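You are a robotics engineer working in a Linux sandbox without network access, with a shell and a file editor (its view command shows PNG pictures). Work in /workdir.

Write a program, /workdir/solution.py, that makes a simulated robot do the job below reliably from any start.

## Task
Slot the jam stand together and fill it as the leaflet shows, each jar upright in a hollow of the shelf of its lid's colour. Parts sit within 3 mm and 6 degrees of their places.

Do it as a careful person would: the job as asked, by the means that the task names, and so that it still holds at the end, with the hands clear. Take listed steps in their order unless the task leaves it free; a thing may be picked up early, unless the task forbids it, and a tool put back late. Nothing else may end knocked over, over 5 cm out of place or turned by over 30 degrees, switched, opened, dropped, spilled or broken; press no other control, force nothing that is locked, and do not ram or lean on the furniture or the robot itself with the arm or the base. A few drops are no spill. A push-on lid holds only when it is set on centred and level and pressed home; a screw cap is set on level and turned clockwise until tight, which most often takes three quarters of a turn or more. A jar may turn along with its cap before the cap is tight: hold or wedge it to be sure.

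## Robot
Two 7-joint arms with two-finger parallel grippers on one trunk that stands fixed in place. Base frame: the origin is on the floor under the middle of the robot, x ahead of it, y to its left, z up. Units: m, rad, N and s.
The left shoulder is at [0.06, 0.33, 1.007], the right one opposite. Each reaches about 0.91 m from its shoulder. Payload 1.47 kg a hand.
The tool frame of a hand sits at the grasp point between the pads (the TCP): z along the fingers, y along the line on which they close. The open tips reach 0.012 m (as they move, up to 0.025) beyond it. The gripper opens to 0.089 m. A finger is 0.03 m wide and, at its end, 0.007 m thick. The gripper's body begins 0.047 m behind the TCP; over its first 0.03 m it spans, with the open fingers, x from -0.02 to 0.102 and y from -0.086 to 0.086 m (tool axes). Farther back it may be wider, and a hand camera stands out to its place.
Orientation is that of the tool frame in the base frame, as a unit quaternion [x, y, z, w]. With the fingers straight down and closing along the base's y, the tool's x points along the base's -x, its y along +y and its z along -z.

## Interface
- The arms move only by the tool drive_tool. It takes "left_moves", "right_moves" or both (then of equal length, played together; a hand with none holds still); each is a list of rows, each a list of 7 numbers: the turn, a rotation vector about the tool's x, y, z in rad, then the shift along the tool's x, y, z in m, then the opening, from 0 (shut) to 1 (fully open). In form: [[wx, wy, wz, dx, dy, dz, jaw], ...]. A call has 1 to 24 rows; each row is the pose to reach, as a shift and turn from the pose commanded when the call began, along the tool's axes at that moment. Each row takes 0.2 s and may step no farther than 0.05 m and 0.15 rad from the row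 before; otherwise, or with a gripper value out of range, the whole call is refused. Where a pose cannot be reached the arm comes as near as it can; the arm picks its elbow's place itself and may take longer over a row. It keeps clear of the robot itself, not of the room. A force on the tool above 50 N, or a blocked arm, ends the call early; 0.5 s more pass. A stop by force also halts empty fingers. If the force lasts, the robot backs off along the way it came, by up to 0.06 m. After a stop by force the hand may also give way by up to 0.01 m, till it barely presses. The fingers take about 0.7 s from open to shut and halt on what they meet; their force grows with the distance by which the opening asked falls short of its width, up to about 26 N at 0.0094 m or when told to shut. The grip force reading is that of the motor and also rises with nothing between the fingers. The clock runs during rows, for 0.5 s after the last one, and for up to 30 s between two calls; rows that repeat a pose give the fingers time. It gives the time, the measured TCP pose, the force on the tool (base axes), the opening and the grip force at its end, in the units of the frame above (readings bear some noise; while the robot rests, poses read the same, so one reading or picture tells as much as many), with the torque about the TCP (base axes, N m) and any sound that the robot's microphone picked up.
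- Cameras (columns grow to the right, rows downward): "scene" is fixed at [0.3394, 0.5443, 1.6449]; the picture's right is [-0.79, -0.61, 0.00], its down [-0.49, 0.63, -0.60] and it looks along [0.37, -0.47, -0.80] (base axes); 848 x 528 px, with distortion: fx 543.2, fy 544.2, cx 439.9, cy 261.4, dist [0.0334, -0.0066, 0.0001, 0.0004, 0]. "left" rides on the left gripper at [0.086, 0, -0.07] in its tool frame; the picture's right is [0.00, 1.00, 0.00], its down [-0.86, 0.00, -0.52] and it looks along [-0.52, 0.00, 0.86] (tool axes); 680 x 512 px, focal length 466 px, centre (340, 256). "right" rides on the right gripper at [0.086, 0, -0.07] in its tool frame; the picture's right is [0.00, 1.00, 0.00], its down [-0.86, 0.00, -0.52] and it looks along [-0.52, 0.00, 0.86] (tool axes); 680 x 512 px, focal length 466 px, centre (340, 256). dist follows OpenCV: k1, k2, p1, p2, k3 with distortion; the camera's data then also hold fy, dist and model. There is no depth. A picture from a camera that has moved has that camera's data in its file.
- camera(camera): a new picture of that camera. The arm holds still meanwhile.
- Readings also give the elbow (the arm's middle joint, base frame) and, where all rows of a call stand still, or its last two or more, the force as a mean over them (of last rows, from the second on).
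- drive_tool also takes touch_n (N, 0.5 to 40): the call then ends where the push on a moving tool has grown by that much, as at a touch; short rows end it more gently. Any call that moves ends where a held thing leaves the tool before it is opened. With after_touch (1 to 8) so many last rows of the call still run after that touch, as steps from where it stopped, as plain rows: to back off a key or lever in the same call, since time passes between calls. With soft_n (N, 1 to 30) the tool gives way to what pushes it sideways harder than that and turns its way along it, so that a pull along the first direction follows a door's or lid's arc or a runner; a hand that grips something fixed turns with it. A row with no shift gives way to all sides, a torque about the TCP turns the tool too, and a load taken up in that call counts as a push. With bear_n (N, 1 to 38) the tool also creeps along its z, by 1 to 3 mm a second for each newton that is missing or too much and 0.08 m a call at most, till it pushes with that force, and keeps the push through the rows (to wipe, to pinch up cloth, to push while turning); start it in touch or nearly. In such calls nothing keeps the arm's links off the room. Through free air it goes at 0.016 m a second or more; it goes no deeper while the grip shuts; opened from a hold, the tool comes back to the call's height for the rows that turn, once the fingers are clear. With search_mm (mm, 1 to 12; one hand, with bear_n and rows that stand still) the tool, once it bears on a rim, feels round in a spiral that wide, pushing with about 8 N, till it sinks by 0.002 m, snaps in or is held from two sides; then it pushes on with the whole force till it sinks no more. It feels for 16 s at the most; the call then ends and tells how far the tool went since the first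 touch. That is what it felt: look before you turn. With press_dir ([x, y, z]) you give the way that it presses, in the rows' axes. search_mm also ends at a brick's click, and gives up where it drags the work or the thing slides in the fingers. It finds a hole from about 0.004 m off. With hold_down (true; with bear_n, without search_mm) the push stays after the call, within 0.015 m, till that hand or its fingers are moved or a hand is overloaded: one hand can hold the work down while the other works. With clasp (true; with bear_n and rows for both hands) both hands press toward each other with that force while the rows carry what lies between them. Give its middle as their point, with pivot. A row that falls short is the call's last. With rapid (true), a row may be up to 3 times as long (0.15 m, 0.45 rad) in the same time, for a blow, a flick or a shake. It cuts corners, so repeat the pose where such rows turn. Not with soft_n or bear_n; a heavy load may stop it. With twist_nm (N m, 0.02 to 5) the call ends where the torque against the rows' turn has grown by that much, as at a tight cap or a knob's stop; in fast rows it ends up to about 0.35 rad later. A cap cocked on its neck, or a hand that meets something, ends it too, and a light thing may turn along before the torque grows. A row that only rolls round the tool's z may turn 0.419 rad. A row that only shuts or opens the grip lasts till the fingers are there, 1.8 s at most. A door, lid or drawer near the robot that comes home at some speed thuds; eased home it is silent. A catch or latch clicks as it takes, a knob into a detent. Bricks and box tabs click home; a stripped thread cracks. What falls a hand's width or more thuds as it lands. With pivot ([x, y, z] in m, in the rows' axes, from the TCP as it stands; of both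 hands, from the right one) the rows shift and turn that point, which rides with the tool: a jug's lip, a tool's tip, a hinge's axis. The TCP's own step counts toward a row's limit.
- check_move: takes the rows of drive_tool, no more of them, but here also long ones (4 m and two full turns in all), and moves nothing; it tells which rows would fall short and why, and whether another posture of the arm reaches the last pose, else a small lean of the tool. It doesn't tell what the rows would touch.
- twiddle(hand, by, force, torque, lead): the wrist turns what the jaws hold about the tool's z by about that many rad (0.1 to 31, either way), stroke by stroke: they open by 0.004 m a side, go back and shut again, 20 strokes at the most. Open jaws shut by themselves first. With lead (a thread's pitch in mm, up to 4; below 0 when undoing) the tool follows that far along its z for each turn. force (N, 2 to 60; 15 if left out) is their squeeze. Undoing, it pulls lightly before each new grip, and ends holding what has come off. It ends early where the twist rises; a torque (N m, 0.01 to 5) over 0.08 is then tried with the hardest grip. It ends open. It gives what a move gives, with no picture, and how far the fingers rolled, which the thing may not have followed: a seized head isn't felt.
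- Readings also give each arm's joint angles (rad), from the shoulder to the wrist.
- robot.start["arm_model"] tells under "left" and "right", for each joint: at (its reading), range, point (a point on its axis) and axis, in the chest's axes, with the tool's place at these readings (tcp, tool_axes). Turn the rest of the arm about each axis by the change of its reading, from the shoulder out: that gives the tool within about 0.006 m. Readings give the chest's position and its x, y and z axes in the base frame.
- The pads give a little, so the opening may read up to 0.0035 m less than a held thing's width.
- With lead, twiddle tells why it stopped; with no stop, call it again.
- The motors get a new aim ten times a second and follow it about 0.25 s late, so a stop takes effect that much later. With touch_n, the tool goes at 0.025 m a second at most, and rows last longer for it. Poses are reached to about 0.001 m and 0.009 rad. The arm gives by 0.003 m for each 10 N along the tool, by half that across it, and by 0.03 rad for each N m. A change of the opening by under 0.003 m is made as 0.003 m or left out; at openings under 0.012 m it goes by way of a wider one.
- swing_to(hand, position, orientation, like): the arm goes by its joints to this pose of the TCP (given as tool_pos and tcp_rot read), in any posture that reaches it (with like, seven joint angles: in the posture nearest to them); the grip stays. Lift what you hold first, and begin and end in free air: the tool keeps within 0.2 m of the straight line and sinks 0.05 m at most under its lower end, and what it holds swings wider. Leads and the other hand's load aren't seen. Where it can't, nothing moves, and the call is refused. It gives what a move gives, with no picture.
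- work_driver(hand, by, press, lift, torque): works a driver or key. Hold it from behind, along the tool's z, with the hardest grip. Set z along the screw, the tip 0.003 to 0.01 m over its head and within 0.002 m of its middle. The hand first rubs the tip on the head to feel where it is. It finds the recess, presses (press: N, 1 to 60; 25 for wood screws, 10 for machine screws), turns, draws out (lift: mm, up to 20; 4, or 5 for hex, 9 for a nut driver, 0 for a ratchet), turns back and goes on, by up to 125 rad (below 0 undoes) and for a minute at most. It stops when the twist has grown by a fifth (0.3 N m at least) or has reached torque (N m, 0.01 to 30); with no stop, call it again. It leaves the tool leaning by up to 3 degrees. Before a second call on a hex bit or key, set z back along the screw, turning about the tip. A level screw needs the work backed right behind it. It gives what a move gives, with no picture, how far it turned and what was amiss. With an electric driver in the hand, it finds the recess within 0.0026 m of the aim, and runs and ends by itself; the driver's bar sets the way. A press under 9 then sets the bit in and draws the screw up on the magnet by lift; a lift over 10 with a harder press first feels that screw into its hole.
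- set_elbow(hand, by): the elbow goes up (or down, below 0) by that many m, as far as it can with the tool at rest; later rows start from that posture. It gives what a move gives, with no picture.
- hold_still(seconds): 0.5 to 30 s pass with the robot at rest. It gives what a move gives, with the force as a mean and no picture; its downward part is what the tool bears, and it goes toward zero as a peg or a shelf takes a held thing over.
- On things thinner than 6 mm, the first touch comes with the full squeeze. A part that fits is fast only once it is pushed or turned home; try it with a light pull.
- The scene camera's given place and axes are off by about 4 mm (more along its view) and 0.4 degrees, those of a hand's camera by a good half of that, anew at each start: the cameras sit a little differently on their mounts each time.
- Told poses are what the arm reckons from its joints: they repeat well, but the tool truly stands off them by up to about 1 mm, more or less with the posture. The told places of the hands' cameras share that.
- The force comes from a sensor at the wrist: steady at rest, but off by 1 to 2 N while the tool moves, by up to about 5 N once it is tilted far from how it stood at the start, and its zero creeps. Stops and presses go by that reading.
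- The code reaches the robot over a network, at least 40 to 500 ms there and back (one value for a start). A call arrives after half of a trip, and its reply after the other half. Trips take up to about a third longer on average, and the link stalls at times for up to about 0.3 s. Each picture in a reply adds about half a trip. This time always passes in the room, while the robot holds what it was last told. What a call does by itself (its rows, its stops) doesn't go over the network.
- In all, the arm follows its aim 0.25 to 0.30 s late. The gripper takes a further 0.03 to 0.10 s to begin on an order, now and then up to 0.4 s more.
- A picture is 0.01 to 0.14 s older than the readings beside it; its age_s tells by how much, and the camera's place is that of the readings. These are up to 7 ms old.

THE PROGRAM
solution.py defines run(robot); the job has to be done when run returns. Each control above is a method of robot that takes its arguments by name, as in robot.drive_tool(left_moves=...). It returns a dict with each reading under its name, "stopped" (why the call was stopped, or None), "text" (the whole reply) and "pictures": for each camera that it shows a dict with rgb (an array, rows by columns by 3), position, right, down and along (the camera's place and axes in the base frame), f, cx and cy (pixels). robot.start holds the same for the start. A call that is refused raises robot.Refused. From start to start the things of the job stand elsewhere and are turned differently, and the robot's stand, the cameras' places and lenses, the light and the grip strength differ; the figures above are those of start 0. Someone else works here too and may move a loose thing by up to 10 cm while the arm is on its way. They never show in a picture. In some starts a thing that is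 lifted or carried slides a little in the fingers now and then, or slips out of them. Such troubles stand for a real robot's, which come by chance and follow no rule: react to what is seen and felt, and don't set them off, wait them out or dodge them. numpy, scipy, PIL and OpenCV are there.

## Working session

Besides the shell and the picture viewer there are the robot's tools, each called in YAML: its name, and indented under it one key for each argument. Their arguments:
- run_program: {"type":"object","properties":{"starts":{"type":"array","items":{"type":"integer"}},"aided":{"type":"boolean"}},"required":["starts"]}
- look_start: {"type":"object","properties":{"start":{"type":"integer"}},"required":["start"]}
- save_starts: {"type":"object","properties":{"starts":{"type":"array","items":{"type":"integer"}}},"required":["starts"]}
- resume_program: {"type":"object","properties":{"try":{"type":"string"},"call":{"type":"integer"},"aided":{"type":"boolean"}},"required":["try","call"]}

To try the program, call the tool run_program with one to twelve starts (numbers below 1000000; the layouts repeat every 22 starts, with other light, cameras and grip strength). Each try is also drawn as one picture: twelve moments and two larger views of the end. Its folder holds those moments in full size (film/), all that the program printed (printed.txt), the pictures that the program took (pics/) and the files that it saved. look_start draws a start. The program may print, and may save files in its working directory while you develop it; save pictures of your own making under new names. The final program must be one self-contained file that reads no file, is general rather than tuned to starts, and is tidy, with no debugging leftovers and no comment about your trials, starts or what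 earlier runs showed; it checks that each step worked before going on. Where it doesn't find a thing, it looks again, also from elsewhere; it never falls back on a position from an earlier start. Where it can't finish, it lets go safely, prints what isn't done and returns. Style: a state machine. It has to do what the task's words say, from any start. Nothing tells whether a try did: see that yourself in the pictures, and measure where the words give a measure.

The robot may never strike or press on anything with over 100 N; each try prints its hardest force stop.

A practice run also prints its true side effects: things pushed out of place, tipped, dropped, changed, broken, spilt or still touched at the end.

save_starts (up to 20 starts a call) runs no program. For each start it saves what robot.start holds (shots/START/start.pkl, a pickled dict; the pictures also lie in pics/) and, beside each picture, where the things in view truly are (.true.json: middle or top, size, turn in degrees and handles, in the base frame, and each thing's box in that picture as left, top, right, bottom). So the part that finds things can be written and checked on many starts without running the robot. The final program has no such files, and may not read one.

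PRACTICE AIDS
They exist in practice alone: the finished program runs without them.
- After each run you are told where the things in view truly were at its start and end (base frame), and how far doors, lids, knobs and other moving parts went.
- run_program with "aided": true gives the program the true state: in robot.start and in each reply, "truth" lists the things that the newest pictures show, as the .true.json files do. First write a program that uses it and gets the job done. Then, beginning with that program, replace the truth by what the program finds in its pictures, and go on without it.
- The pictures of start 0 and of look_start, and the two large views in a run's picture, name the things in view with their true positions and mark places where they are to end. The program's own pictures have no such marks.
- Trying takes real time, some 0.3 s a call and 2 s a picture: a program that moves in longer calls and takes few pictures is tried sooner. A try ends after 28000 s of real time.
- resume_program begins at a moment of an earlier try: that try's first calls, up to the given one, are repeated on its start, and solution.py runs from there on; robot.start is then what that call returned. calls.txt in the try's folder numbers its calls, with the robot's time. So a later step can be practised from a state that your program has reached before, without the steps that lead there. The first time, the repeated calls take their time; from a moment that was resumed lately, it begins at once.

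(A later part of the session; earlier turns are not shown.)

```bash
cd /workdir && cat src/a_core.py src/b_parts.py
```

```text
import contextlib
import copy
import itertools
from collections import Counter
from dataclasses import dataclass
from enum import Enum, auto

import cv2
import numpy as np
from scipy import ndimage
from scipy.spatial.transform import Rotation

MM = 1e-3
DEG = np.pi / 180
UP = np.array([0.0, 0.0, 1.0])


# ---------------------------------------------------------------- poses (4 x 4)

def pose(position=(0, 0, 0), axes=None):
    T = np.eye(4)
    T[:3, 3] = position
    if axes is not None:
        T[:3, :3] = axes
    return T


def turn(vector):
    return Rotation.from_rotvec(vector).as_matrix()


def level(x, y, z, yaw=0.0):
    return pose((x, y, z), turn((0, 0, yaw)))


def inverse(T):
    return pose(-T[:3, :3].T @ T[:3, 3], T[:3, :3].T)


def apply(T, points):
    return np.asarray(points) @ T[:3, :3].T + T[:3, 3]


def moved(T, shift):
    return pose(T[:3, 3] + shift, T[:3, :3])


def twist_of(T):
    """Rotation vector and shift of a pose, as one row of six."""
    return np.r_[Rotation.from_matrix(T[:3, :3]).as_rotvec(), T[:3, 3]]


def from_twist(twist):
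    return pose(twist[3:], turn(twist[:3]))


def adjoint(T):
    """Carries a twist from T's own frame into the frame that T is given in."""
    R = T[:3, :3]
    return np.block([[R, 0 * R], [np.cross(T[:3, 3], R.T).T, R]])


def yaw_of(T):
    return np.arctan2(T[1, 0], T[0, 0])


def wrap(angle):
    return (angle + np.pi) % (2 * np.pi) - np.pi


def gap(A, B):
    """Distance and angle between two poses."""
    twist = twist_of(inverse(A) @ B)
    return np.linalg.norm(twist[3:]), np.linalg.norm(twist[:3])


def blend(A, B, share):
    return A @ from_twist(twist_of(inverse(A) @ B) * share)


def hand_down(heading, lean=0.0):
    """Tool axes with the camera on the side of `heading`, fingers swung that way by `lean`."""
    return turn((0, 0, heading)) @ turn((0, -lean, 0)) @ np.diag([1.0, -1.0, -1.0])


def heading_of(T):
    return np.arctan2(T[0, 1], -T[1, 1])


# ---------------------------------------------------------------- boxes

@dataclass
class Boxes:
    """Oriented boxes: centres (n, 3), axes as columns (n, 3, 3), half sizes (n, 3)."""
    centre: np.ndarray
    axes: np.ndarray
    half: np.ndarray

    @staticmethod
    def of(spans):
        """From rows of x0, x1, y0, y1, z0, z1 in millimetres."""
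        s = np.array(spans, float).reshape(-1, 3, 2) * MM
        return Boxes(s.mean(2), np.tile(np.eye(3), (len(s), 1, 1)), abs(s[..., 1] - s[..., 0]) / 2)

    @staticmethod
    def join(sets):
        sets = [NOTHING, *sets]
        return Boxes(*(np.concatenate([getattr(b, k) for b in sets]) for k in ("centre", "axes", "half")))

    def at(self, T):
        return Boxes(apply(T, self.centre), T[:3, :3] @ self.axes, self.half)

    def grown(self, margin):
        return Boxes(self.centre, self.axes, self.half + margin)

    def clearance(self, other, cap=0.03):
        """Least separation from the other boxes (below 0 where they cut), at most `cap`."""
        reach_a = np.einsum("nij,nj->ni", abs(self.axes), self.half)
        reach_b = np.einsum("nij,nj->ni", abs(other.axes), other.half)
        apart = abs(other.centre[None] - self.centre[:, None]) - reach_a[:, None] - reach_b[None]
        i, j = np.nonzero(apart.max(2) < cap)
        if not len(i):
            return cap
        A, B = self.axes[i].transpose(0, 2, 1), other.axes[j].transpose(0, 2, 1)
        crossed = np.cross(A[:, :, None], B[:, None]).reshape(-1, 9, 3)
        length = np.linalg.norm(crossed, axis=2, keepdims=True)
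        lines = np.concatenate([A, B, np.where(length > 1e-3, crossed / (length + 1e-12), A[:, :1])], 1)
        apart = (abs(np.einsum("nki,ni->nk", lines, other.centre[j] - self.centre[i]))
                 - np.einsum("nkj,nj->nk", abs(lines @ self.axes[i]), self.half[i])
                 - np.einsum("nkj,nj->nk", abs(lines @ other.axes[j]), other.half[j]))
        return min(cap, apart.max(1).min())

    def hide(self, eye, points, slack=0.3 * MM):
        """Which points lie behind one of the boxes, seen from `eye`."""
        if not len(self.half) or not len(points):
            return np.zeros(len(points), bool)
        start = np.einsum("ni,nij->nj", eye - self.centre, self.axes)[:, None]
        ray = (points - eye) @ self.axes
        ray = np.where(abs(ray) < 1e-9, 1e-9, ray)
        half = (self.half - slack)[:, None]
        t0, t1 = (-half - start) / ray, (half - start) / ray
        enter, leave = np.minimum(t0, t1).max(2), np.maximum(t0, t1).min(2)
        return ((enter < leave) & (enter < 1) & (leave > 0)).any(0)


NOTHING = Boxes.of([])


def cylinder(radius, z0, z1):
    """Four crossed boxes that enclose an upright cylinder (millimetres)."""
    slab = Boxes.of([(-radius, radius, -0.415 * radius, 0.415 * radius, z0, z1)])
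    return Boxes.join(slab.at(level(0, 0, 0, k * np.pi / 4)) for k in range(4))


def rod(a, b, radius):
    z = (b - a) / np.linalg.norm(b - a)
    x = np.cross(z, UP if abs(z[2]) < 0.9 else (1.0, 0.0, 0.0))
    x /= np.linalg.norm(x)
    return Boxes(((a + b) / 2)[None], np.array([x, np.cross(z, x), z]).T[None],
                 np.array([[radius, radius, np.linalg.norm(b - a) / 2]]))


# ---------------------------------------------------------------- the gripper's shape

FULL_OPENING = 0.089


def tip_reach(opening):
    """How far the finger tips stand beyond the TCP at an opening."""
    return np.sqrt(0.0547 ** 2 - (opening / 2 - 0.0095) ** 2) - 0.030


def pad_boxes(opening):
    w, t = opening / 2 / MM, tip_reach(opening) / MM
    return Boxes.of([(-15, 15, s * w, s * (w + 7), t - 40, t) for s in (-1, 1)])


def hand_boxes(opening, camera=True):
    """All of the gripper but its pads."""
    w, t = opening / 2 / MM, tip_reach(opening) / MM
    elbow = 55 + 0.72 * w
    spans = [(-23, 34, -52, 52, -85, -47), (-37, 37, -52, 52, -150, -85), (-38, 38, -53, 53, -190, -150),
             (-58, -30, -18, 18, -122, -83)]
    if camera:
        spans += [(72, 109, -15, 15, -101, -65), (34, 80, -6, 6, -130, -88)]
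    for s in (-1, 1):
        spans += [(-8, 8, s * (w + 7), s * (w + 13), t - 42, t - 11),
                  (-16, 16, s * (w + 1), s * (w + 18), -50, t - 40),
                  (-7, 7, s * (w + 18), s * (w + 30), -50, t - 46),
                  (-7, 7, s * (w + 18), s * elbow, -92, t - 57)]
    return Boxes.of(spans)


def gripper_boxes(opening, camera=True):
    return Boxes.join([pad_boxes(opening), hand_boxes(opening, camera)])


# ---------------------------------------------------------------- arm kinematics

UPPER_ARM = np.array([0.0525, 0.0, 0.293])
FOREARM = np.array([-0.0775, 0.0, 0.3425])
WRIST_TO_TCP = np.array([-0.076, 0.0, 0.2468])
STRAIGHT_ELBOW = np.arctan2(UPPER_ARM[0], UPPER_ARM[2]) - np.arctan2(FOREARM[0], FOREARM[2])


class Kinematics:
    """Closed-form postures of one arm, one for each angle of its last joint."""

    def __init__(self, model, chest):
        self.shoulder = np.array(model["point"][0]) + chest
        self.range = np.array(model["range"])
        sign = np.sign(model["axis"][0][2])
        self.signs = np.array([sign, 1, sign, 1, sign, 1, sign])
        self.roll = np.linspace(-2.95, 2.95, 119)
        self.unroll = turn(np.outer(-self.roll, UP))

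    def postures(self, T):
        """Joint angles (n, 7), elbows and wrists (n, 3) of the postures that reach T."""
        R6 = T[:3, :3] @ np.diag([-1.0, -1.0, 1.0]) @ self.unroll
        reach = T[:3, 3] - R6 @ WRIST_TO_TCP - self.shoulder
        a, b = np.linalg.norm(UPPER_ARM), np.linalg.norm(FOREARM)
        cosine = ((reach ** 2).sum(1) - a * a - b * b) / (2 * a * b)
        keep = np.tile(np.flatnonzero(abs(cosine) < 1), 2)
        if not len(keep):
            return np.zeros((0, 7)), np.zeros((0, 3)), np.zeros((0, 3))
        side = np.repeat([-1, 1], len(keep) // 2)
        R6, reach, q7 = R6[keep], reach[keep], self.roll[keep]
        q4 = STRAIGHT_ELBOW + np.arccos(cosine[keep])
        unbend = turn(np.outer(-q4, (0, 1, 0)))
        g = unbend @ UPPER_ARM + FOREARM
        rx, rz = (reach * R6[..., 0]).sum(1), (reach * R6[..., 2]).sum(1)
        ratio = g[:, 2] / np.hypot(rx, rz)
        q6 = wrap(side * np.arccos(np.clip(ratio, -1, 1)) - np.arctan2(rx, rz))
        z4 = np.cos(q6)[:, None] * R6[..., 2] - np.sin(q6)[:, None] * R6[..., 0]
        x4 = (reach - g[:, 2:] * z4) / g[:, :1]
        y4 = np.cross(z4, x4)
        q5 = np.arctan2(-(x4 * R6[..., 1]).sum(1), (y4 * R6[..., 1]).sum(1))
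        R3 = np.stack([x4, y4, z4], 2) @ unbend
        q1, q2 = np.arctan2(R3[:, 1, 2], R3[:, 0, 2]), np.arccos(np.clip(R3[:, 2, 2], -1, 1))
        q3 = np.arctan2(R3[:, 2, 1], -R3[:, 2, 0])
        back = abs(q1) + abs(q3) > np.pi
        q1, q2, q3 = wrap(q1 + back * np.pi), np.where(back, -q2, q2), wrap(q3 + back * np.pi)
        q = np.stack([q1, q2, q3, q4, q5, q6, q7], 1) * self.signs
        good = (abs(ratio) < 1) & (q > self.range[:, 0] + 0.1).all(1) & (q < self.range[:, 1] - 0.1).all(1)
        return q[good], (self.shoulder + R3 @ UPPER_ARM)[good], (self.shoulder + reach)[good]

    def best(self, T):
        """(strain, joints, elbow, wrist) of the easiest elbow-up posture at T, or None."""
        q, elbow, wrist = self.postures(T)
        good = elbow[:, 2] > (self.shoulder[2] + wrist[:, 2]) / 2 + 0.03
        good &= (q[:, 3] > 0.68) & (q[:, 3] < 2.8) & (abs(q[:, 4]) < 2.2)
        if not good.any():
            return None
        q, elbow, wrist = q[good], elbow[good], wrist[good]
        strain = (4 * np.maximum(1.15 - q[:, 3], 0) ** 2 + 4 * np.maximum(q[:, 3] - 2.6, 0) ** 2
                  + 0.05 * q[:, 2] ** 2 + 0.05 * q[:, 4] ** 2 + np.maximum(abs(q[:, 6]) - 2.3, 0) ** 2
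                  + np.maximum(0.3 - q[:, 5], 0) ** 2)
        k = np.argmin(strain)
        return strain[k], q[k], elbow[k], wrist[k]

    def bearing(self, point):
        return np.arctan2(*(point - self.shoulder)[1::-1])

    def within_reach(self, T):
        """T, drawn toward the middle of the arm's range as far as it takes to reach it with some slack."""
        radius = np.linalg.norm((T[:3, 3] - self.shoulder)[:2])
        outward = apply(level(0, 0, 0, self.bearing(T[:3, 3])), (1, 0, 0))
        for shift in np.arange(0, 0.48 - radius, np.copysign(5 * MM, 0.48 - radius)):
            if self.best(moved(T, shift * outward)) is not None:
                return moved(T, shift * outward)
        return T


# ---------------------------------------------------------------- the kit's shapes

@dataclass
class Edges:
    """Points on edges, each with its direction, its two faces' normals and widths, and a tone.

    The tone is +1 where the first face is the brighter one, -1 where it is the darker, else 0.
    """
    point: np.ndarray
    along: np.ndarray
    normals: np.ndarray
    widths: np.ndarray
    tone: np.ndarray

    @staticmethod
    def line(a, b, normals, widths, tone=0, step=3.0):
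        """From a to b in millimetres, with the first face on the left as seen from outside."""
        a, b = np.array(a, float), np.array(b, float)
        length = np.linalg.norm(b - a)
        n = max(1, int(length / step))
        points = a + np.outer((np.arange(n) + 0.5) / n, b - a)
        return Edges(points * MM, np.tile((b - a) / length, (n, 1)), np.tile(np.array(normals, float), (n, 1, 1)),
                     np.tile(np.array(widths) * MM, (n, 1)), np.full(n, tone))

    @staticmethod
    def join(sets):
        return Edges(*map(np.concatenate, zip(*(vars(edges).values() for edges in sets))))

    def only(self, keep):
        return Edges(*(value[keep] for value in vars(self).values()))

    def at(self, T):
        R = T[:3, :3]
        return Edges(apply(T, self.point), self.along @ R.T, self.normals @ R.T, self.widths, self.tone)


def rectangle(x, y, width, depth, cut=0.0):
    """Corners, anticlockwise; `cut` bevels them."""
    a, b = width / 2, depth / 2
    half = [(a, cut - b), (a, b - cut), (a - cut, b), (cut - a, b)] if cut else [(a, -b), (a, b)]
    return np.vstack([half, -np.array(half)]) + (x, y)


def polygon(x, y, radius, sides):
    angles = np.arange(sides) * 2 * np.pi / sides
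    return np.c_[x + radius * np.cos(angles), y + radius * np.sin(angles)]


def marking(corners, tone, step=3.0):
    """Outline of a hole (tone -1) or a label (tone +1) in a top face at z = 0."""
    return Edges.join(Edges.line((*a, 0), (*b, 0), (UP, UP), (1e3, 1e3), tone, step)
                      for a, b in zip(corners, np.roll(corners, -1, 0)))


def prism(corners, z0, z1, step=3.0, rounded=False):
    """Outer edges of an extruded outline; with `rounded`, all but those of its bevelled corners."""
    run = np.roll(corners, -1, 0) - corners
    length = np.linalg.norm(run, axis=1)
    wall = np.c_[run[:, 1], -run[:, 0], 0 * length] / length[:, None]
    lines = []
    for k, a in enumerate(corners):
        b = a + run[k]
        if not rounded or length[k] > 20:
            lines += [Edges.line((*a, z1), (*b, z1), (UP, wall[k]), (20, z1 - z0), 0, step),
                      Edges.line((*b, z0), (*a, z0), (-UP, wall[k]), (20, z1 - z0), 0, step)]
        if not rounded and np.cross(wall[k - 1], wall[k])[2] > 0:
            lines.append(Edges.line((*a, z0), (*a, z1), wall[[k - 1, k]], length[[k - 1, k]], 0, step / 2))
    return Edges.join(lines)


def loft(rings):
    """Outline of a softly edged body through rings (corners, z) from the bottom up; it has no creases."""
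    rings = np.array([np.c_[corners, np.full(len(corners), z)] for corners, z in rings])
    run = np.roll(rings, -1, 1) - rings
    walls = np.cross(run[1:], np.diff(rings, axis=0))
    cap = np.broadcast_to(UP, rings[:1].shape)
    faces = np.concatenate([-cap, walls / np.linalg.norm(walls, axis=2, keepdims=True), cap])
    return Edges.join(Edges.line(rings[i, k], rings[i, k] + run[i, k], faces[[i + 1, i], k], (0.01, 0.01))
                      for i, k in np.ndindex(rings.shape[:2]))


@dataclass(eq=False)
class Shape:
    edges: Edges
    boxes: Boxes
    convex: bool = False


SLOT_X = 96
STEP_Y = {"purple": 61, "orange": 0, "red": -61}
STEP_Z = {"purple": 93, "orange": 65, "red": 37}
HOLLOW_X = (-58, 0, 58)
TAB, CROWN, SHELF_THICKNESS, HOLLOW_DEPTH, JAR_HEIGHT = 12, 3, 10, 6, 42


def foot_shape():
    """Origin in the middle of the top face, y toward the back."""
    slots = [marking(rectangle(x, y, 10.4, depth), -1)
             for x in (-SLOT_X, SLOT_X) for y, depth in ((45, 61.4), (-60, 31.4))]
    body = prism(rectangle(0, 0, 230, 210, 8), -17.5, 0, step=6, rounded=True)
    return Shape(Edges.join([body, *slots, marking(rectangle(0, -94.2, 100.4, 16.2), 1, 4)]),
                 Boxes.of([(-115, 115, -105, 105, -20, 0)]))


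def side_shape():
    """Origin in the middle of the body's lower edge, y toward the high end."""
    outline, spans, tabs = [(-91.3, 0)], [], []
    for a, b in ((-75, -45), (15, 75)):
        outline += [(a, 0), (a, -TAB), (b, -TAB), (b, 0)]
        spans.append((-4.5, 4.5, a, b, -TAB, 1))
    outline.append((91.3, 0))
    for y, z in zip(STEP_Y.values(), STEP_Z.values()):
        outline += [(outline[-1][0], z), (y - 30.3, z)]
        spans += [(-4.5, 4.5, y - 30.5, 91.5, 0, z), (-4.5, 4.5, y - 11, y + 11, z - 1, z + TAB)]
        stem = rectangle(0, y, 9, 22)
        corners = prism(stem, z, z + TAB)
        crown = loft([(stem, z), (stem, z + TAB), (rectangle(0, y, 6.6, 19.6), z + TAB + CROWN)])
        tabs += [corners.only(corners.along[:, 2] > 0.9), crown.only(crown.point[:, 2] > (z + 1) * MM)]
    body = prism(np.array(outline), -4.5, 4.5).at(pose(axes=np.roll(np.eye(3), 1, 0)))
    under_tab = (body.normals[..., 2].max(1) > 0.9) & (abs((body.point[:, 1] / MM + 30.5) % 61 - 30.5) < 11.5)
    return Shape(Edges.join([body.only(~under_tab), *tabs]), Boxes.of(spans))


def shelf_shape():
    """Origin in the middle of the top face, x along its length."""
    holes = [marking(rectangle(x, 0, 10.4, 23.4), -1) for x in (-SLOT_X, SLOT_X)]
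    holes += [slot.at(pose(-SHELF_THICKNESS * MM * UP, turn((np.pi, 0, 0)))) for slot in holes]
    holes += [marking(polygon(x, 0, 19.85, 32), -1) for x in HOLLOW_X]
    body = prism(rectangle(0, 0, 220, 58, 4), -SHELF_THICKNESS, 0, step=4, rounded=True)
    spans = [(-90.8, 90.8, -29, 29), (-110, -101.2, -29, 29), (101.2, 110, -29, 29),
             (-110, 110, -29, -11.7), (-110, 110, 11.7, 29)]
    return Shape(Edges.join([body, *holes]), Boxes.of([(*span, -SHELF_THICKNESS, 0) for span in spans]))


def jar_shape():
    """Origin in the middle of the lid."""
    lid = loft([(polygon(0, 0, radius, 48), z) for radius, z in ((19, -10), (18.7, -1.2), (17.5, 0))])
    glass = loft([(polygon(0, 0, 18.85, 48), z) for z in (-39, -20)])
    edges = [lid, glass.only(glass.point[:, 2] < -30 * MM), marking(polygon(0, 0, 15.1, 48), 1)]
    return Shape(Edges.join(edges), cylinder(19, -JAR_HEIGHT, 0), True)


FOOT, SIDE, SHELF, JAR = foot_shape(), side_shape(), shelf_shape(), jar_shape()
```

```bash
cd /workdir && cat src/c_vision.py src/d_plan.py
```

```text
# ---------------------------------------------------------------- pictures and edge fitting

class View:
    """One picture with its camera; `mount` corrects the told camera pose."""

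    def __init__(self, picture, mount=np.eye(4), screens=NOTHING):
        u, _, vt = np.linalg.svd(np.array([picture[k] for k in ("right", "down", "along")]).T)
        self.told = pose(picture["position"], u @ vt)
        self.mount = mount
        self.screens = screens
        self.focal = np.array([picture["f"], picture.get("fy", picture["f"])])
        self.middle = np.array([picture["cx"], picture["cy"]]) - 0.5
        self.radial = picture.get("dist", (0.0, 0.0))[:2]
        self.rgb = np.asarray(picture["rgb"], np.float32)
        self.image = np.log(cv2.GaussianBlur(self.rgb, (0, 0), 0.7) + 30)

    @property
    def camera(self):
        return self.told @ self.mount

    @property
    def eye(self):
        return self.camera[:3, 3]

    def project(self, points):
        local = apply(inverse(self.camera), points)
        flat = np.where(local[..., 2:] > 0.01, local[..., :2] / np.maximum(local[..., 2:], 0.01), 2.0)
        r2 = np.minimum((flat ** 2).sum(-1, keepdims=True), 1.5)
        return self.middle + self.focal * flat * (1 + self.radial[0] * r2 + self.radial[1] * r2 ** 2)

    def holds(self, pixels, border=4):
        return ((pixels > border) & (pixels < np.array(self.rgb.shape[1::-1]) - 1 - border)).all(-1)

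    def shows(self, points, others=NOTHING):
        seen = self.holds(self.project(points))
        seen[seen] = ~Boxes.join([self.screens, others]).hide(self.eye, points[seen])
        return seen

    def sample(self, pixels):
        grid = pixels.reshape(len(pixels), -1, 2).astype(np.float32)
        values = cv2.remap(self.image, grid, None, cv2.INTER_LINEAR, borderMode=cv2.BORDER_REPLICATE)
        return values.reshape(*pixels.shape[:-1], 3)


def visible_edges(view, shape, T, others):
    """The edges that stand out in the picture: outlines, and creases between two broad faces."""
    edges = shape.edges.at(T)
    sight = view.eye - edges.point
    distance = np.linalg.norm(sight, axis=1, keepdims=True)
    breadth = np.einsum("nki,ni->nk", edges.normals, sight) * edges.widths * view.focal[0] / distance ** 2
    keep = (breadth.prod(1) < 0) | (breadth.min(1) > 5)
    keep &= abs((edges.along * sight / distance).sum(1)) < 0.95
    keep[keep] = view.shows(edges.point[keep], others if shape.convex else Boxes.join([others, shape.boxes.at(T)]))
    return shape.edges.only(keep)


def seek_edges(view, edges, reach):
    """For each edge point: the nearest strong edge in the picture, its normal and its strength."""
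    pixels = view.project(edges.point)
    along = view.project(edges.point + edges.along * MM) - pixels
    along /= np.linalg.norm(along, axis=1, keepdims=True)
    normal = np.c_[along[:, 1], -along[:, 0]]
    steps = np.arange(-2 * reach - 3, 2 * reach + 4) / 2
    grid = (pixels[:, None, None] + steps[:, None, None] * normal[:, None, None]
            + np.arange(-2, 3)[:, None] * along[:, None, None])
    profile = np.exp(view.sample(grid)).mean(2)
    rise = (profile[:, 2:] - profile[:, :-2]) / profile.mean((1, 2), keepdims=True)
    slope = np.linalg.norm(rise, axis=2) * (rise.sum(2) * edges.tone[:, None] >= 0)
    before, here, after = slope[:, :-2], slope[:, 1:-1], slope[:, 2:]
    peak = here * ((here >= before) & (here > after))
    best = np.argmax(peak * np.exp(-(steps[2:-2] / reach) ** 2), 1)
    before, here, after, peak = (a[np.arange(len(best)), best] for a in (before, here, after, peak))
    offset = steps[2:-2][best] + np.clip(0.25 * (after - before) / (2 * here - before - after + 1e-9), -0.3, 0.3)
    return pixels + offset[:, None] * normal, normal, peak ** 2 / (peak ** 2 + 0.04 ** 2)


def spread(tilt, yaw, across, up):
    """Expected errors of a pose as six twists in the base's axes, from degrees and millimetres."""
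    return np.diag([tilt * DEG, tilt * DEG, yaw * DEG, across * MM, across * MM, up * MM])


def leverage(view, edges):
    """For each edge point, the level direction in which a shift of the part would show there."""
    across = np.cross(edges.along, edges.point - view.eye)
    return across[:, :2] / np.linalg.norm(across, axis=1, keepdims=True)


def firmness(view, shape, T, others):
    """How many visible edge points hold a shape in the level direction in which the fewest do."""
    pulls = leverage(view, visible_edges(view, shape, T, others).at(T))
    return np.linalg.eigvalsh(pulls.T @ pulls)[0]


@dataclass
class Fit:
    """A measured pose, the share of its `count` edge points that agree, and the weight of its twists."""
    pose: np.ndarray
    support: float = 0.0
    count: int = 0
    information: np.ndarray = None

    @property
    def evidence(self):
        return self.support * self.count / (self.count + 10)


def fit(views, shape, guess, doubt, others=NOTHING, reaches=(8, 5, 3, 2, 2), draw=np.zeros(6)):
    """Lay a shape's edges on the pictures, beginning `draw` times the expected errors off the guess."""
    doubt = adjoint(pose(axes=guess[:3, :3].T)) @ doubt
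    prior = np.linalg.inv(doubt @ doubt.T)
    T = guess @ from_twist(doubt @ draw)
    for reach in reaches:
        seen = [(view, visible_edges(view, shape, T, others)) for view in views]
        seen = [(view, edges) for view, edges in seen if len(edges.point) >= 12]
        if not seen:
            return Fit(guess)
        found, normal, strength = map(np.concatenate, zip(*(seek_edges(v, edges.at(T), reach) for v, edges in seen)))

        def misfit(P):
            return ((np.concatenate([v.project(apply(P, edges.point)) for v, edges in seen]) - found) * normal).sum(1)

        error = misfit(T)
        J = np.array([misfit(T @ from_twist(step)) - error for step in np.eye(6) * 1e-5]).T / 1e-5
        for scale in (0.7, 0.45, 0.3, 0.3):
            weight = strength / (1 + (error / (scale * reach + 0.3)) ** 2) ** 2
            information = J.T @ (weight[:, None] * J)
            pull = J.T @ (weight * error) + prior @ twist_of(inverse(guess) @ T)
            T = T @ from_twist(-np.linalg.solve(information + prior, pull))
            error = misfit(T)
    zoom = np.concatenate([v.focal[0] / np.linalg.norm(edges.at(T).point - v.eye, axis=1) for v, edges in seen])
    agree = strength * (abs(error) < np.maximum(1.2, 0.25 * MM * zoom))
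    pulls = (np.concatenate([leverage(v, edges.at(T)) for v, edges in seen]) @ polygon(0, 0, 1, 36).T) ** 2
    weakest = ((agree @ pulls + 2) / (pulls.sum(0) + 2)).min()
    return Fit(T, min(agree.mean(), weakest + 0.15), len(found), information)


def refit(views, shape, guess, doubt, others, starts=12, reaches=(8, 5, 3, 2, 2)):
    """A fit that starts again from round the guess where it fails to take hold."""
    best = fit(views, shape, guess, doubt, others, reaches)
    for draw in np.random.default_rng(0).normal(size=(starts, 6)):
        if best.support > 0.78 or not best.count:
            break
        other = fit(views, shape, guess, doubt, others, reaches, draw)
        if other.support > best.support + 0.08:
            best = other
    return best


MOUNT_SPREAD = np.array([0.005, 0.005, 0.005, 3 * MM, 3 * MM, 5 * MM])
ARM_SPREAD = np.array([0.0006, 0.0006, 0.0006, 0.3 * MM, 0.3 * MM, 0.3 * MM])


def calibrate(sightings):
    """The mount that brings one camera's sightings (view, part, fit) of level parts into agreement."""
    views = list(dict.fromkeys(view for view, _, _ in sightings))
    parts = list(dict.fromkeys(part for _, part, _ in sightings))
    spread = np.r_[MOUNT_SPREAD, np.tile(ARM_SPREAD, len(views)), np.ones(3 * len(parts))]
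    normal, pull = np.diag(spread ** -2), np.zeros(len(spread))
    for view, part, seen in sightings:
        in_camera = inverse(view.camera) @ seen.pose
        v, p = 6 + 6 * views.index(view), 6 + 6 * len(views) + 3 * parts.index(part)
        J = np.zeros((6, len(spread)))
        J[:, :6] = J[:, v:v + 6] = adjoint(inverse(in_camera))
        J[2:5, p:p + 3] = -np.eye(3)
        normal += J.T @ seen.information @ J
        pull += J.T @ seen.information @ twist_of(inverse(view.told @ in_camera) @ part.pose)
    return from_twist(np.linalg.solve(normal, pull)[:6])


# ---------------------------------------------------------------- searching a picture

class EdgeMaps:
    """How well pictures, laid flat on planes of some heights, show edges of each direction."""

    def __init__(self, views, area, cell, radius, others):
        self.views, self.cell, self.others = views, cell, others
        self.rim = int(radius / cell) + 2
        ticks = (np.arange(low - self.rim * cell, high + self.rim * cell, cell) for low, high in zip(*area))
        self.xy = np.stack(np.meshgrid(*ticks, indexing="ij"), -1)
        self.planes = {}

    def flatten(self, view, z):
        """Where the plane is seen, the gradient's squares, and the gradient of brightness."""
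        points = np.dstack([self.xy, np.full(self.xy.shape[:2], z)])
        pixels = view.project(points).astype(np.float32)
        blur = 0.4 * self.cell * view.focal[0] / max(view.eye[2] - z, 0.05)
        flat = cv2.remap(cv2.GaussianBlur(view.image, (0, 0), blur), pixels, None, cv2.INTER_LINEAR)
        sparse = points[::3, ::3]
        seen = view.shows(sparse.reshape(-1, 3), self.others).reshape(sparse.shape[:2])
        seen = seen.repeat(3, 0).repeat(3, 1)[:len(flat), :flat.shape[1]] & view.holds(pixels)
        gx, gy = np.gradient(flat, axis=(0, 1))
        squares = np.array([np.einsum("ijc,ijc->ij", a, b) for a, b in ((gx, gx), (gx, gy), (gy, gy))])
        return seen, *(seen * squares / (squares[0] + squares[2] + 0.07 ** 2)), gx.sum(2), gy.sum(2)

    def plane(self, storey):
        """Maps for 16 directions of edges that are brighter on their left, then for 8 of either tone."""
        if storey not in self.planes:
            total, count = np.zeros((16, *self.xy.shape[:2]), np.float32), np.float32(0.3)
            for view in self.views:
                seen, xx, xy, yy, gx, gy = self.flatten(view, storey * self.cell)
                count = count + seen
                for sector, (y, x) in enumerate(np.float32(polygon(0, 0, 1, 16)[:8] * (1, -1))):
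                    strength = (x * x * xx + 2 * x * y * xy + y * y * yy) ** 2
                    rising = strength * (x * gx + y * gy > 0)
                    total[sector] += rising
                    total[sector + 8] += strength - rising
            self.planes[storey] = ((np.concatenate([total, total[:8] + total[8:]]) + 0.1) / count * 255).astype(np.uint8)
        return self.planes[storey]

    def score(self, edges):
        """Mean strength of the edges, for each place of the area that they may be shifted to."""
        sector = np.round(np.arctan2(edges.along[:, 1], edges.along[:, 0]) * 8 / np.pi).astype(int)
        layers = np.where(edges.tone == 0, 16 + sector % 8, (sector + 8 * (edges.tone < 0)) % 16)
        cells = np.round(edges.point / self.cell).astype(int) + (self.rim, self.rim, 0)
        rows, columns = (size - 2 * self.rim for size in self.xy.shape[:2])
        total = np.zeros((rows, columns), np.uint16)
        for (i, j, storey), layer in zip(cells.tolist(), layers.tolist()):
            total += self.plane(storey)[layer, i:i + rows, j:j + columns]
        return total / np.float32(255 * len(cells))


def plan_view(shape, attitude, most=110):
    """A sample of the near-level edges that show from straight above."""
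    edges = shape.edges.at(attitude)
    rise = edges.normals[..., 2]
    sharp = (rise.min(1) < 0.1) | (edges.widths.min(1) > MM)
    edges = edges.only((rise.max(1) >= 0.1) & sharp & (abs(edges.along[:, 2]) < 0.8))
    if not shape.convex:
        edges = edges.only(~shape.boxes.at(attitude).hide(attitude[:3, 3] + 10 * UP, edges.point))
    return edges.only(np.random.default_rng(0).permutation(len(edges.point))[:most])


def search(maps, shape, attitudes, yaws, most):
    """Likeliest poses of a shape that rests in one of the attitudes, turned and shifted on the level."""
    places = maps.xy[maps.rim:-maps.rim, maps.rim:-maps.rim]
    best, choice, trials = np.zeros(places.shape[:2], np.float32), np.zeros(places.shape[:2], int), []
    for attitude in attitudes:
        edges = plan_view(shape, attitude)
        for turning in (level(0, 0, 0, yaw) for yaw in yaws):
            score = maps.score(edges.at(turning))
            choice[score > best] = len(trials)
            best = np.maximum(best, score)
            trials.append(turning @ attitude)
    poses = []
    while len(poses) < most and best.max() > 0.37:
        peak = np.unravel_index(best.argmax(), best.shape)
        poses.append(level(*places[peak], 0) @ trials[choice[peak]])
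        best[abs(places - places[peak]).max(2) < 0.017] = 0
    return poses


# ---------------------------------------------------------------- grasps

@dataclass(eq=False)
class Grasp:
    tool: np.ndarray        # the TCP in the part's frame
    opening: float          # to come down and to let go
    width: float            # what the shut gripper should read
    cost: float
    in_hollow: bool = False


def dipped(x, y, depth, width, heading, lean):
    """The TCP at which the pads dip `depth` under a top face, evenly about x, y (millimetres)."""
    axes, way, lean = hand_down(heading, lean), np.copysign(1, lean), abs(lean)
    ahead = min(30 * np.cos(lean), depth / max(np.tan(lean), 1e-3))
    behind = depth * np.tan(lean)
    corner = apply(level(x, y, -depth, heading), (way * (behind - ahead) / 2, 0, 0)) * MM
    return pose(corner + axes @ (way * 15 * MM, 0, -tip_reach(width * MM)), axes)


def side_grasps():
    """Across the thickness, best deep down and near the middle; else by the ends of the middle tab."""
    for way, lean, y, depth in itertools.product((-1, 1), (0, 15, 30, 45, 60), (-60, -25, 8, 35, 60), (20, 30, 40)):
        axes = hand_down(way * np.pi / 2, lean * DEG)
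        z = max(z for colour, z in STEP_Z.items() if y > STEP_Y[colour] - 31) - depth
        tool = pose(np.array([0, y, z + 8]) * MM - (tip_reach(9 * MM) - 8 * MM) * axes[:, 2], axes)
        if z > 15 and hand_boxes(20 * MM).at(tool).clearance(SIDE.boxes) > 5 * MM:
            cost = ((y - 10) / 60) ** 2 + ((lean - 20) / 60) ** 2 + (40 - depth) / 60 + 0.1 * (way > 0)
            yield Grasp(tool, 20 * MM, 9 * MM, cost)
    for heading, lean in itertools.product((0, np.pi), np.array([15, 30, 45]) * DEG):
        axes = hand_down(heading, lean)
        tips = (STEP_Z["orange"] + 1.2 + 4.5 * np.tan(lean)) * MM * UP
        yield Grasp(pose(tips - tip_reach(22 * MM) * axes[:, 2], axes), 30 * MM, 22 * MM, 0.8 + lean ** 2)


def fallen_side_grasps():
    """From either face: by the top step, aslant so that it can be stood up, or from edge to edge."""
    for way in (-1, 1):
        face = pose((way * 4.5 * MM, 0, 0), np.array([(0, 0, 1), (0, -way, 0), (way, 0, 0)]).T)
        for heading, lean in ((np.pi, 60), (np.pi, 45), (np.pi, 30), (np.pi, 15), (0, -25), (0, -15)):
            tool = face @ dipped(82 if lean != 60 else 84, -way * 61, 7, 61, heading, lean * DEG)
            yield Grasp(tool, 69 * MM, 61 * MM, 1.5 + ((45 - abs(lean)) / 40) ** 2)
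        for heading, lean in itertools.product((-np.pi / 2, np.pi / 2), np.array([0, 20, 40]) * DEG):
            for z, y, width, cost in ((40, 0, 80, 1.0), (32.5, -28, 65, 1.3), (20, -61, 64, 2.0)):
                tool = face @ dipped(z, -way * y, 7, width, heading, lean)
                if pad_boxes((width + 8) * MM).at(tool).clearance(SIDE.boxes) > MM:
                    yield Grasp(tool, (width + 8) * MM, width * MM, cost + lean ** 2)


def shelf_grasps():
    """Across the width; else from one outer hollow to the other, or by the wall in front of a hollow."""
    for heading, lean in itertools.product((0, np.pi), np.array([0, 20, 30, 45]) * DEG):
        for x in (-58, -29, 0, 29, 58):
            yield Grasp(dipped(x, 0, 8.5, 58, heading, lean), 70 * MM, 58 * MM, (x / 70) ** 2 + 0.5 * lean ** 2)
        wall = 10 if lean else 16
        pinches = [(x, wall / 2 - 29, wall, heading, (1.5 + lean if lean else 0.4) + (x / 50) ** 2) for x in HOLLOW_X]
        if lean:
            pinches.append((0, 0, 79, heading + np.pi / 2, 0.3 + 2 * (lean - 0.6) ** 2))
        for x, y, width, way, cost in pinches:
            yield Grasp(dipped(x, y, 5.2, width, way, lean), min(width + 12, 86) * MM, width * MM, cost, True)


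def jar_grasps():
    for lean in (10, 20, 30, 40, 50):
        axes = hand_down(0, lean * DEG)
        yield Grasp(pose(-12 * MM * UP - (tip_reach(38 * MM) - 12 * MM) * axes[:, 2], axes),
                    47 * MM, 37.5 * MM, ((lean - 20) / 50) ** 2)


GRASPS = {SIDE: [*side_grasps(), *fallen_side_grasps()], SHELF: list(shelf_grasps()), JAR: list(jar_grasps())}
SYMMETRY = {FOOT: 1, SIDE: 1, SHELF: 2, JAR: 24}


@dataclass(eq=False)
class Push:
    """A way to move one spot of a seated part with the shut fingers; all in the part's frame."""
    spot: np.ndarray
    way: np.ndarray
    tools: list             # TCP poses that stand off by PUSH_GAP
    force: float
    beyond: float           # how much farther than its place the spot is driven


PUSH_GAP = 3 * MM


def pushes(tops, sunk, half_length):
    """Down on the top spots, which may be sunk, and sideways level with the first of them (millimetres)."""
    def tools(x, y, z, depth, headings):
        return [level(0, 0, z * MM) @ dipped(x, y, depth, 0, heading * DEG, lean * DEG)
                for heading in headings for lean in (0, 20, 40)]

    off = PUSH_GAP / MM
    for x, y, z in tops:
        yield Push(np.array([x, y, z]) * MM, -UP, tools(x, y, z + sunk + off, sunk, range(0, 360, 45)), 22, 0.03)
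    _, y, z = tops[0]
    for way in (-1, 1):
        sideways = tools(-way * (half_length + 7 + off), y, z, 8, (-90, 90))
        yield Push(np.array([0, y, z]) * MM, np.array([way, 0, 0]), sideways, 10, 0.5 * MM)


PUSHES = {SIDE: list(pushes([(0, STEP_Y[c], STEP_Z[c] + TAB + CROWN) for c in ("purple", "red")], 0.5, 4.5)),
          SHELF: list(pushes([(x, 0, 0) for x in HOLLOW_X[::2]], HOLLOW_DEPTH, 110))}


def way_out(tool):
    """The steepest direction along the pads: the way to come and go without brushing what they grip."""
    way = UP - tool[2, 1] * tool[:3, 1]
    return way / np.linalg.norm(way)


def effort(kinematics, tool, opening, obstacles):
    """How hard and how tight it is to come down to a tool pose; infinite where it can't be done."""
    if tool[2, 2] > -0.2 or abs(wrap(heading_of(tool) - kinematics.bearing(tool[:3, 3]))) > 2.6:
        return np.inf
    low, high = kinematics.best(tool), kinematics.best(moved(tool, 0.025 * UP))
    if low is None or high is None:
        return np.inf
    strain, _, elbow, wrist = low
    hand = gripper_boxes(opening)
    room = min(hand.at(moved(tool, rise * way_out(tool))).clearance(obstacles, 8 * MM) for rise in (0, 0.025, 0.06))
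    arm = Boxes.join([rod(elbow, wrist, 0.05), rod(wrist, apply(tool, (0, 0, -0.2)), 0.05)])
    if room < 0.8 * MM or arm.clearance(obstacles) < 5 * MM:
        return np.inf
    return max(strain, high[0]) + 1.5 * MM / room


def easiest(kinematics, shape, T, grasp, obstacles):
    """(effort, pose) for the easiest of the ways round in which a shape can be taken to lie at T."""
    ways = [T @ level(0, 0, 0, 2 * np.pi * k / SYMMETRY[shape]) for k in range(SYMMETRY[shape])]
    return min(((effort(kinematics, P @ grasp.tool, grasp.opening, obstacles), P) for P in ways),
               key=lambda way: way[0])


# ---------------------------------------------------------------- routes

def route(kinematics, start, goal, body, obstacles):
    """Poses that lead up, across and down, as low as leaves the body room; the wrist never winds up."""
    ends = start, goal
    away = [wrap(heading_of(T) - kinematics.bearing(T[:3, 3])) for T in ends]
    leans = [pose(axes=turn(-heading_of(T) * UP) @ T[:3, :3]) for T in ends]

    def on_the_way(share, z):
        place = np.append(start[:2, 3] + share * (goal[:2, 3] - start[:2, 3]), z)
        heading = kinematics.bearing(place) + away[0] + share * (away[1] - away[0])
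        return kinematics.within_reach(level(*place, heading) @ blend(*leans, share))

    count = 2 + int(np.linalg.norm(goal[:2, 3] - start[:2, 3]) / 0.02 + abs(away[1] - away[0]) / 0.15)
    for height in max(start[2, 3], goal[2, 3]) + np.arange(0, 0.2, 0.015):
        across = [on_the_way(share, height) for share in np.linspace(0, 1, count)]
        if all(body.at(T).clearance(obstacles, 0.015) >= 0.015 for T in across):
            break
    up = [on_the_way(0, z) for z in np.arange(start[2, 3] + 0.02, height, 0.02)]
    down = [on_the_way(1, z) for z in np.arange(height - 0.02, goal[2, 3], -0.02)]
    return [*up, across[0], *across, across[-1], *down, goal]


CAMERA_PLACE = np.array([0.085, 0.0, -0.07])
CAMERA_PITCH = 31 * DEG


def viewpoint(kinematics, target, offset, heading, obstacles):
    """A tool pose from which the camera looks at the target, from as near that offset as there is room."""
    bearing = kinematics.bearing(target)
    for back in sorted(np.arange(-0.2, 0.6, 0.04), key=abs):
        sight = offset - apply(level(0, 0, 0, bearing), (back, 0, 0))
        slant = Rotation.from_quat([*np.cross(UP, sight), np.linalg.norm(sight) + sight[2]]).as_matrix()
        axes = slant @ hand_down(bearing + heading, CAMERA_PITCH)
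        tool = pose(target + sight - axes @ CAMERA_PLACE, axes)
        posture = kinematics.best(tool)
        if posture and posture[0] < 0.6 and gripper_boxes(FULL_OPENING).at(tool).clearance(obstacles) > 0.02:
            return tool
    return None
```

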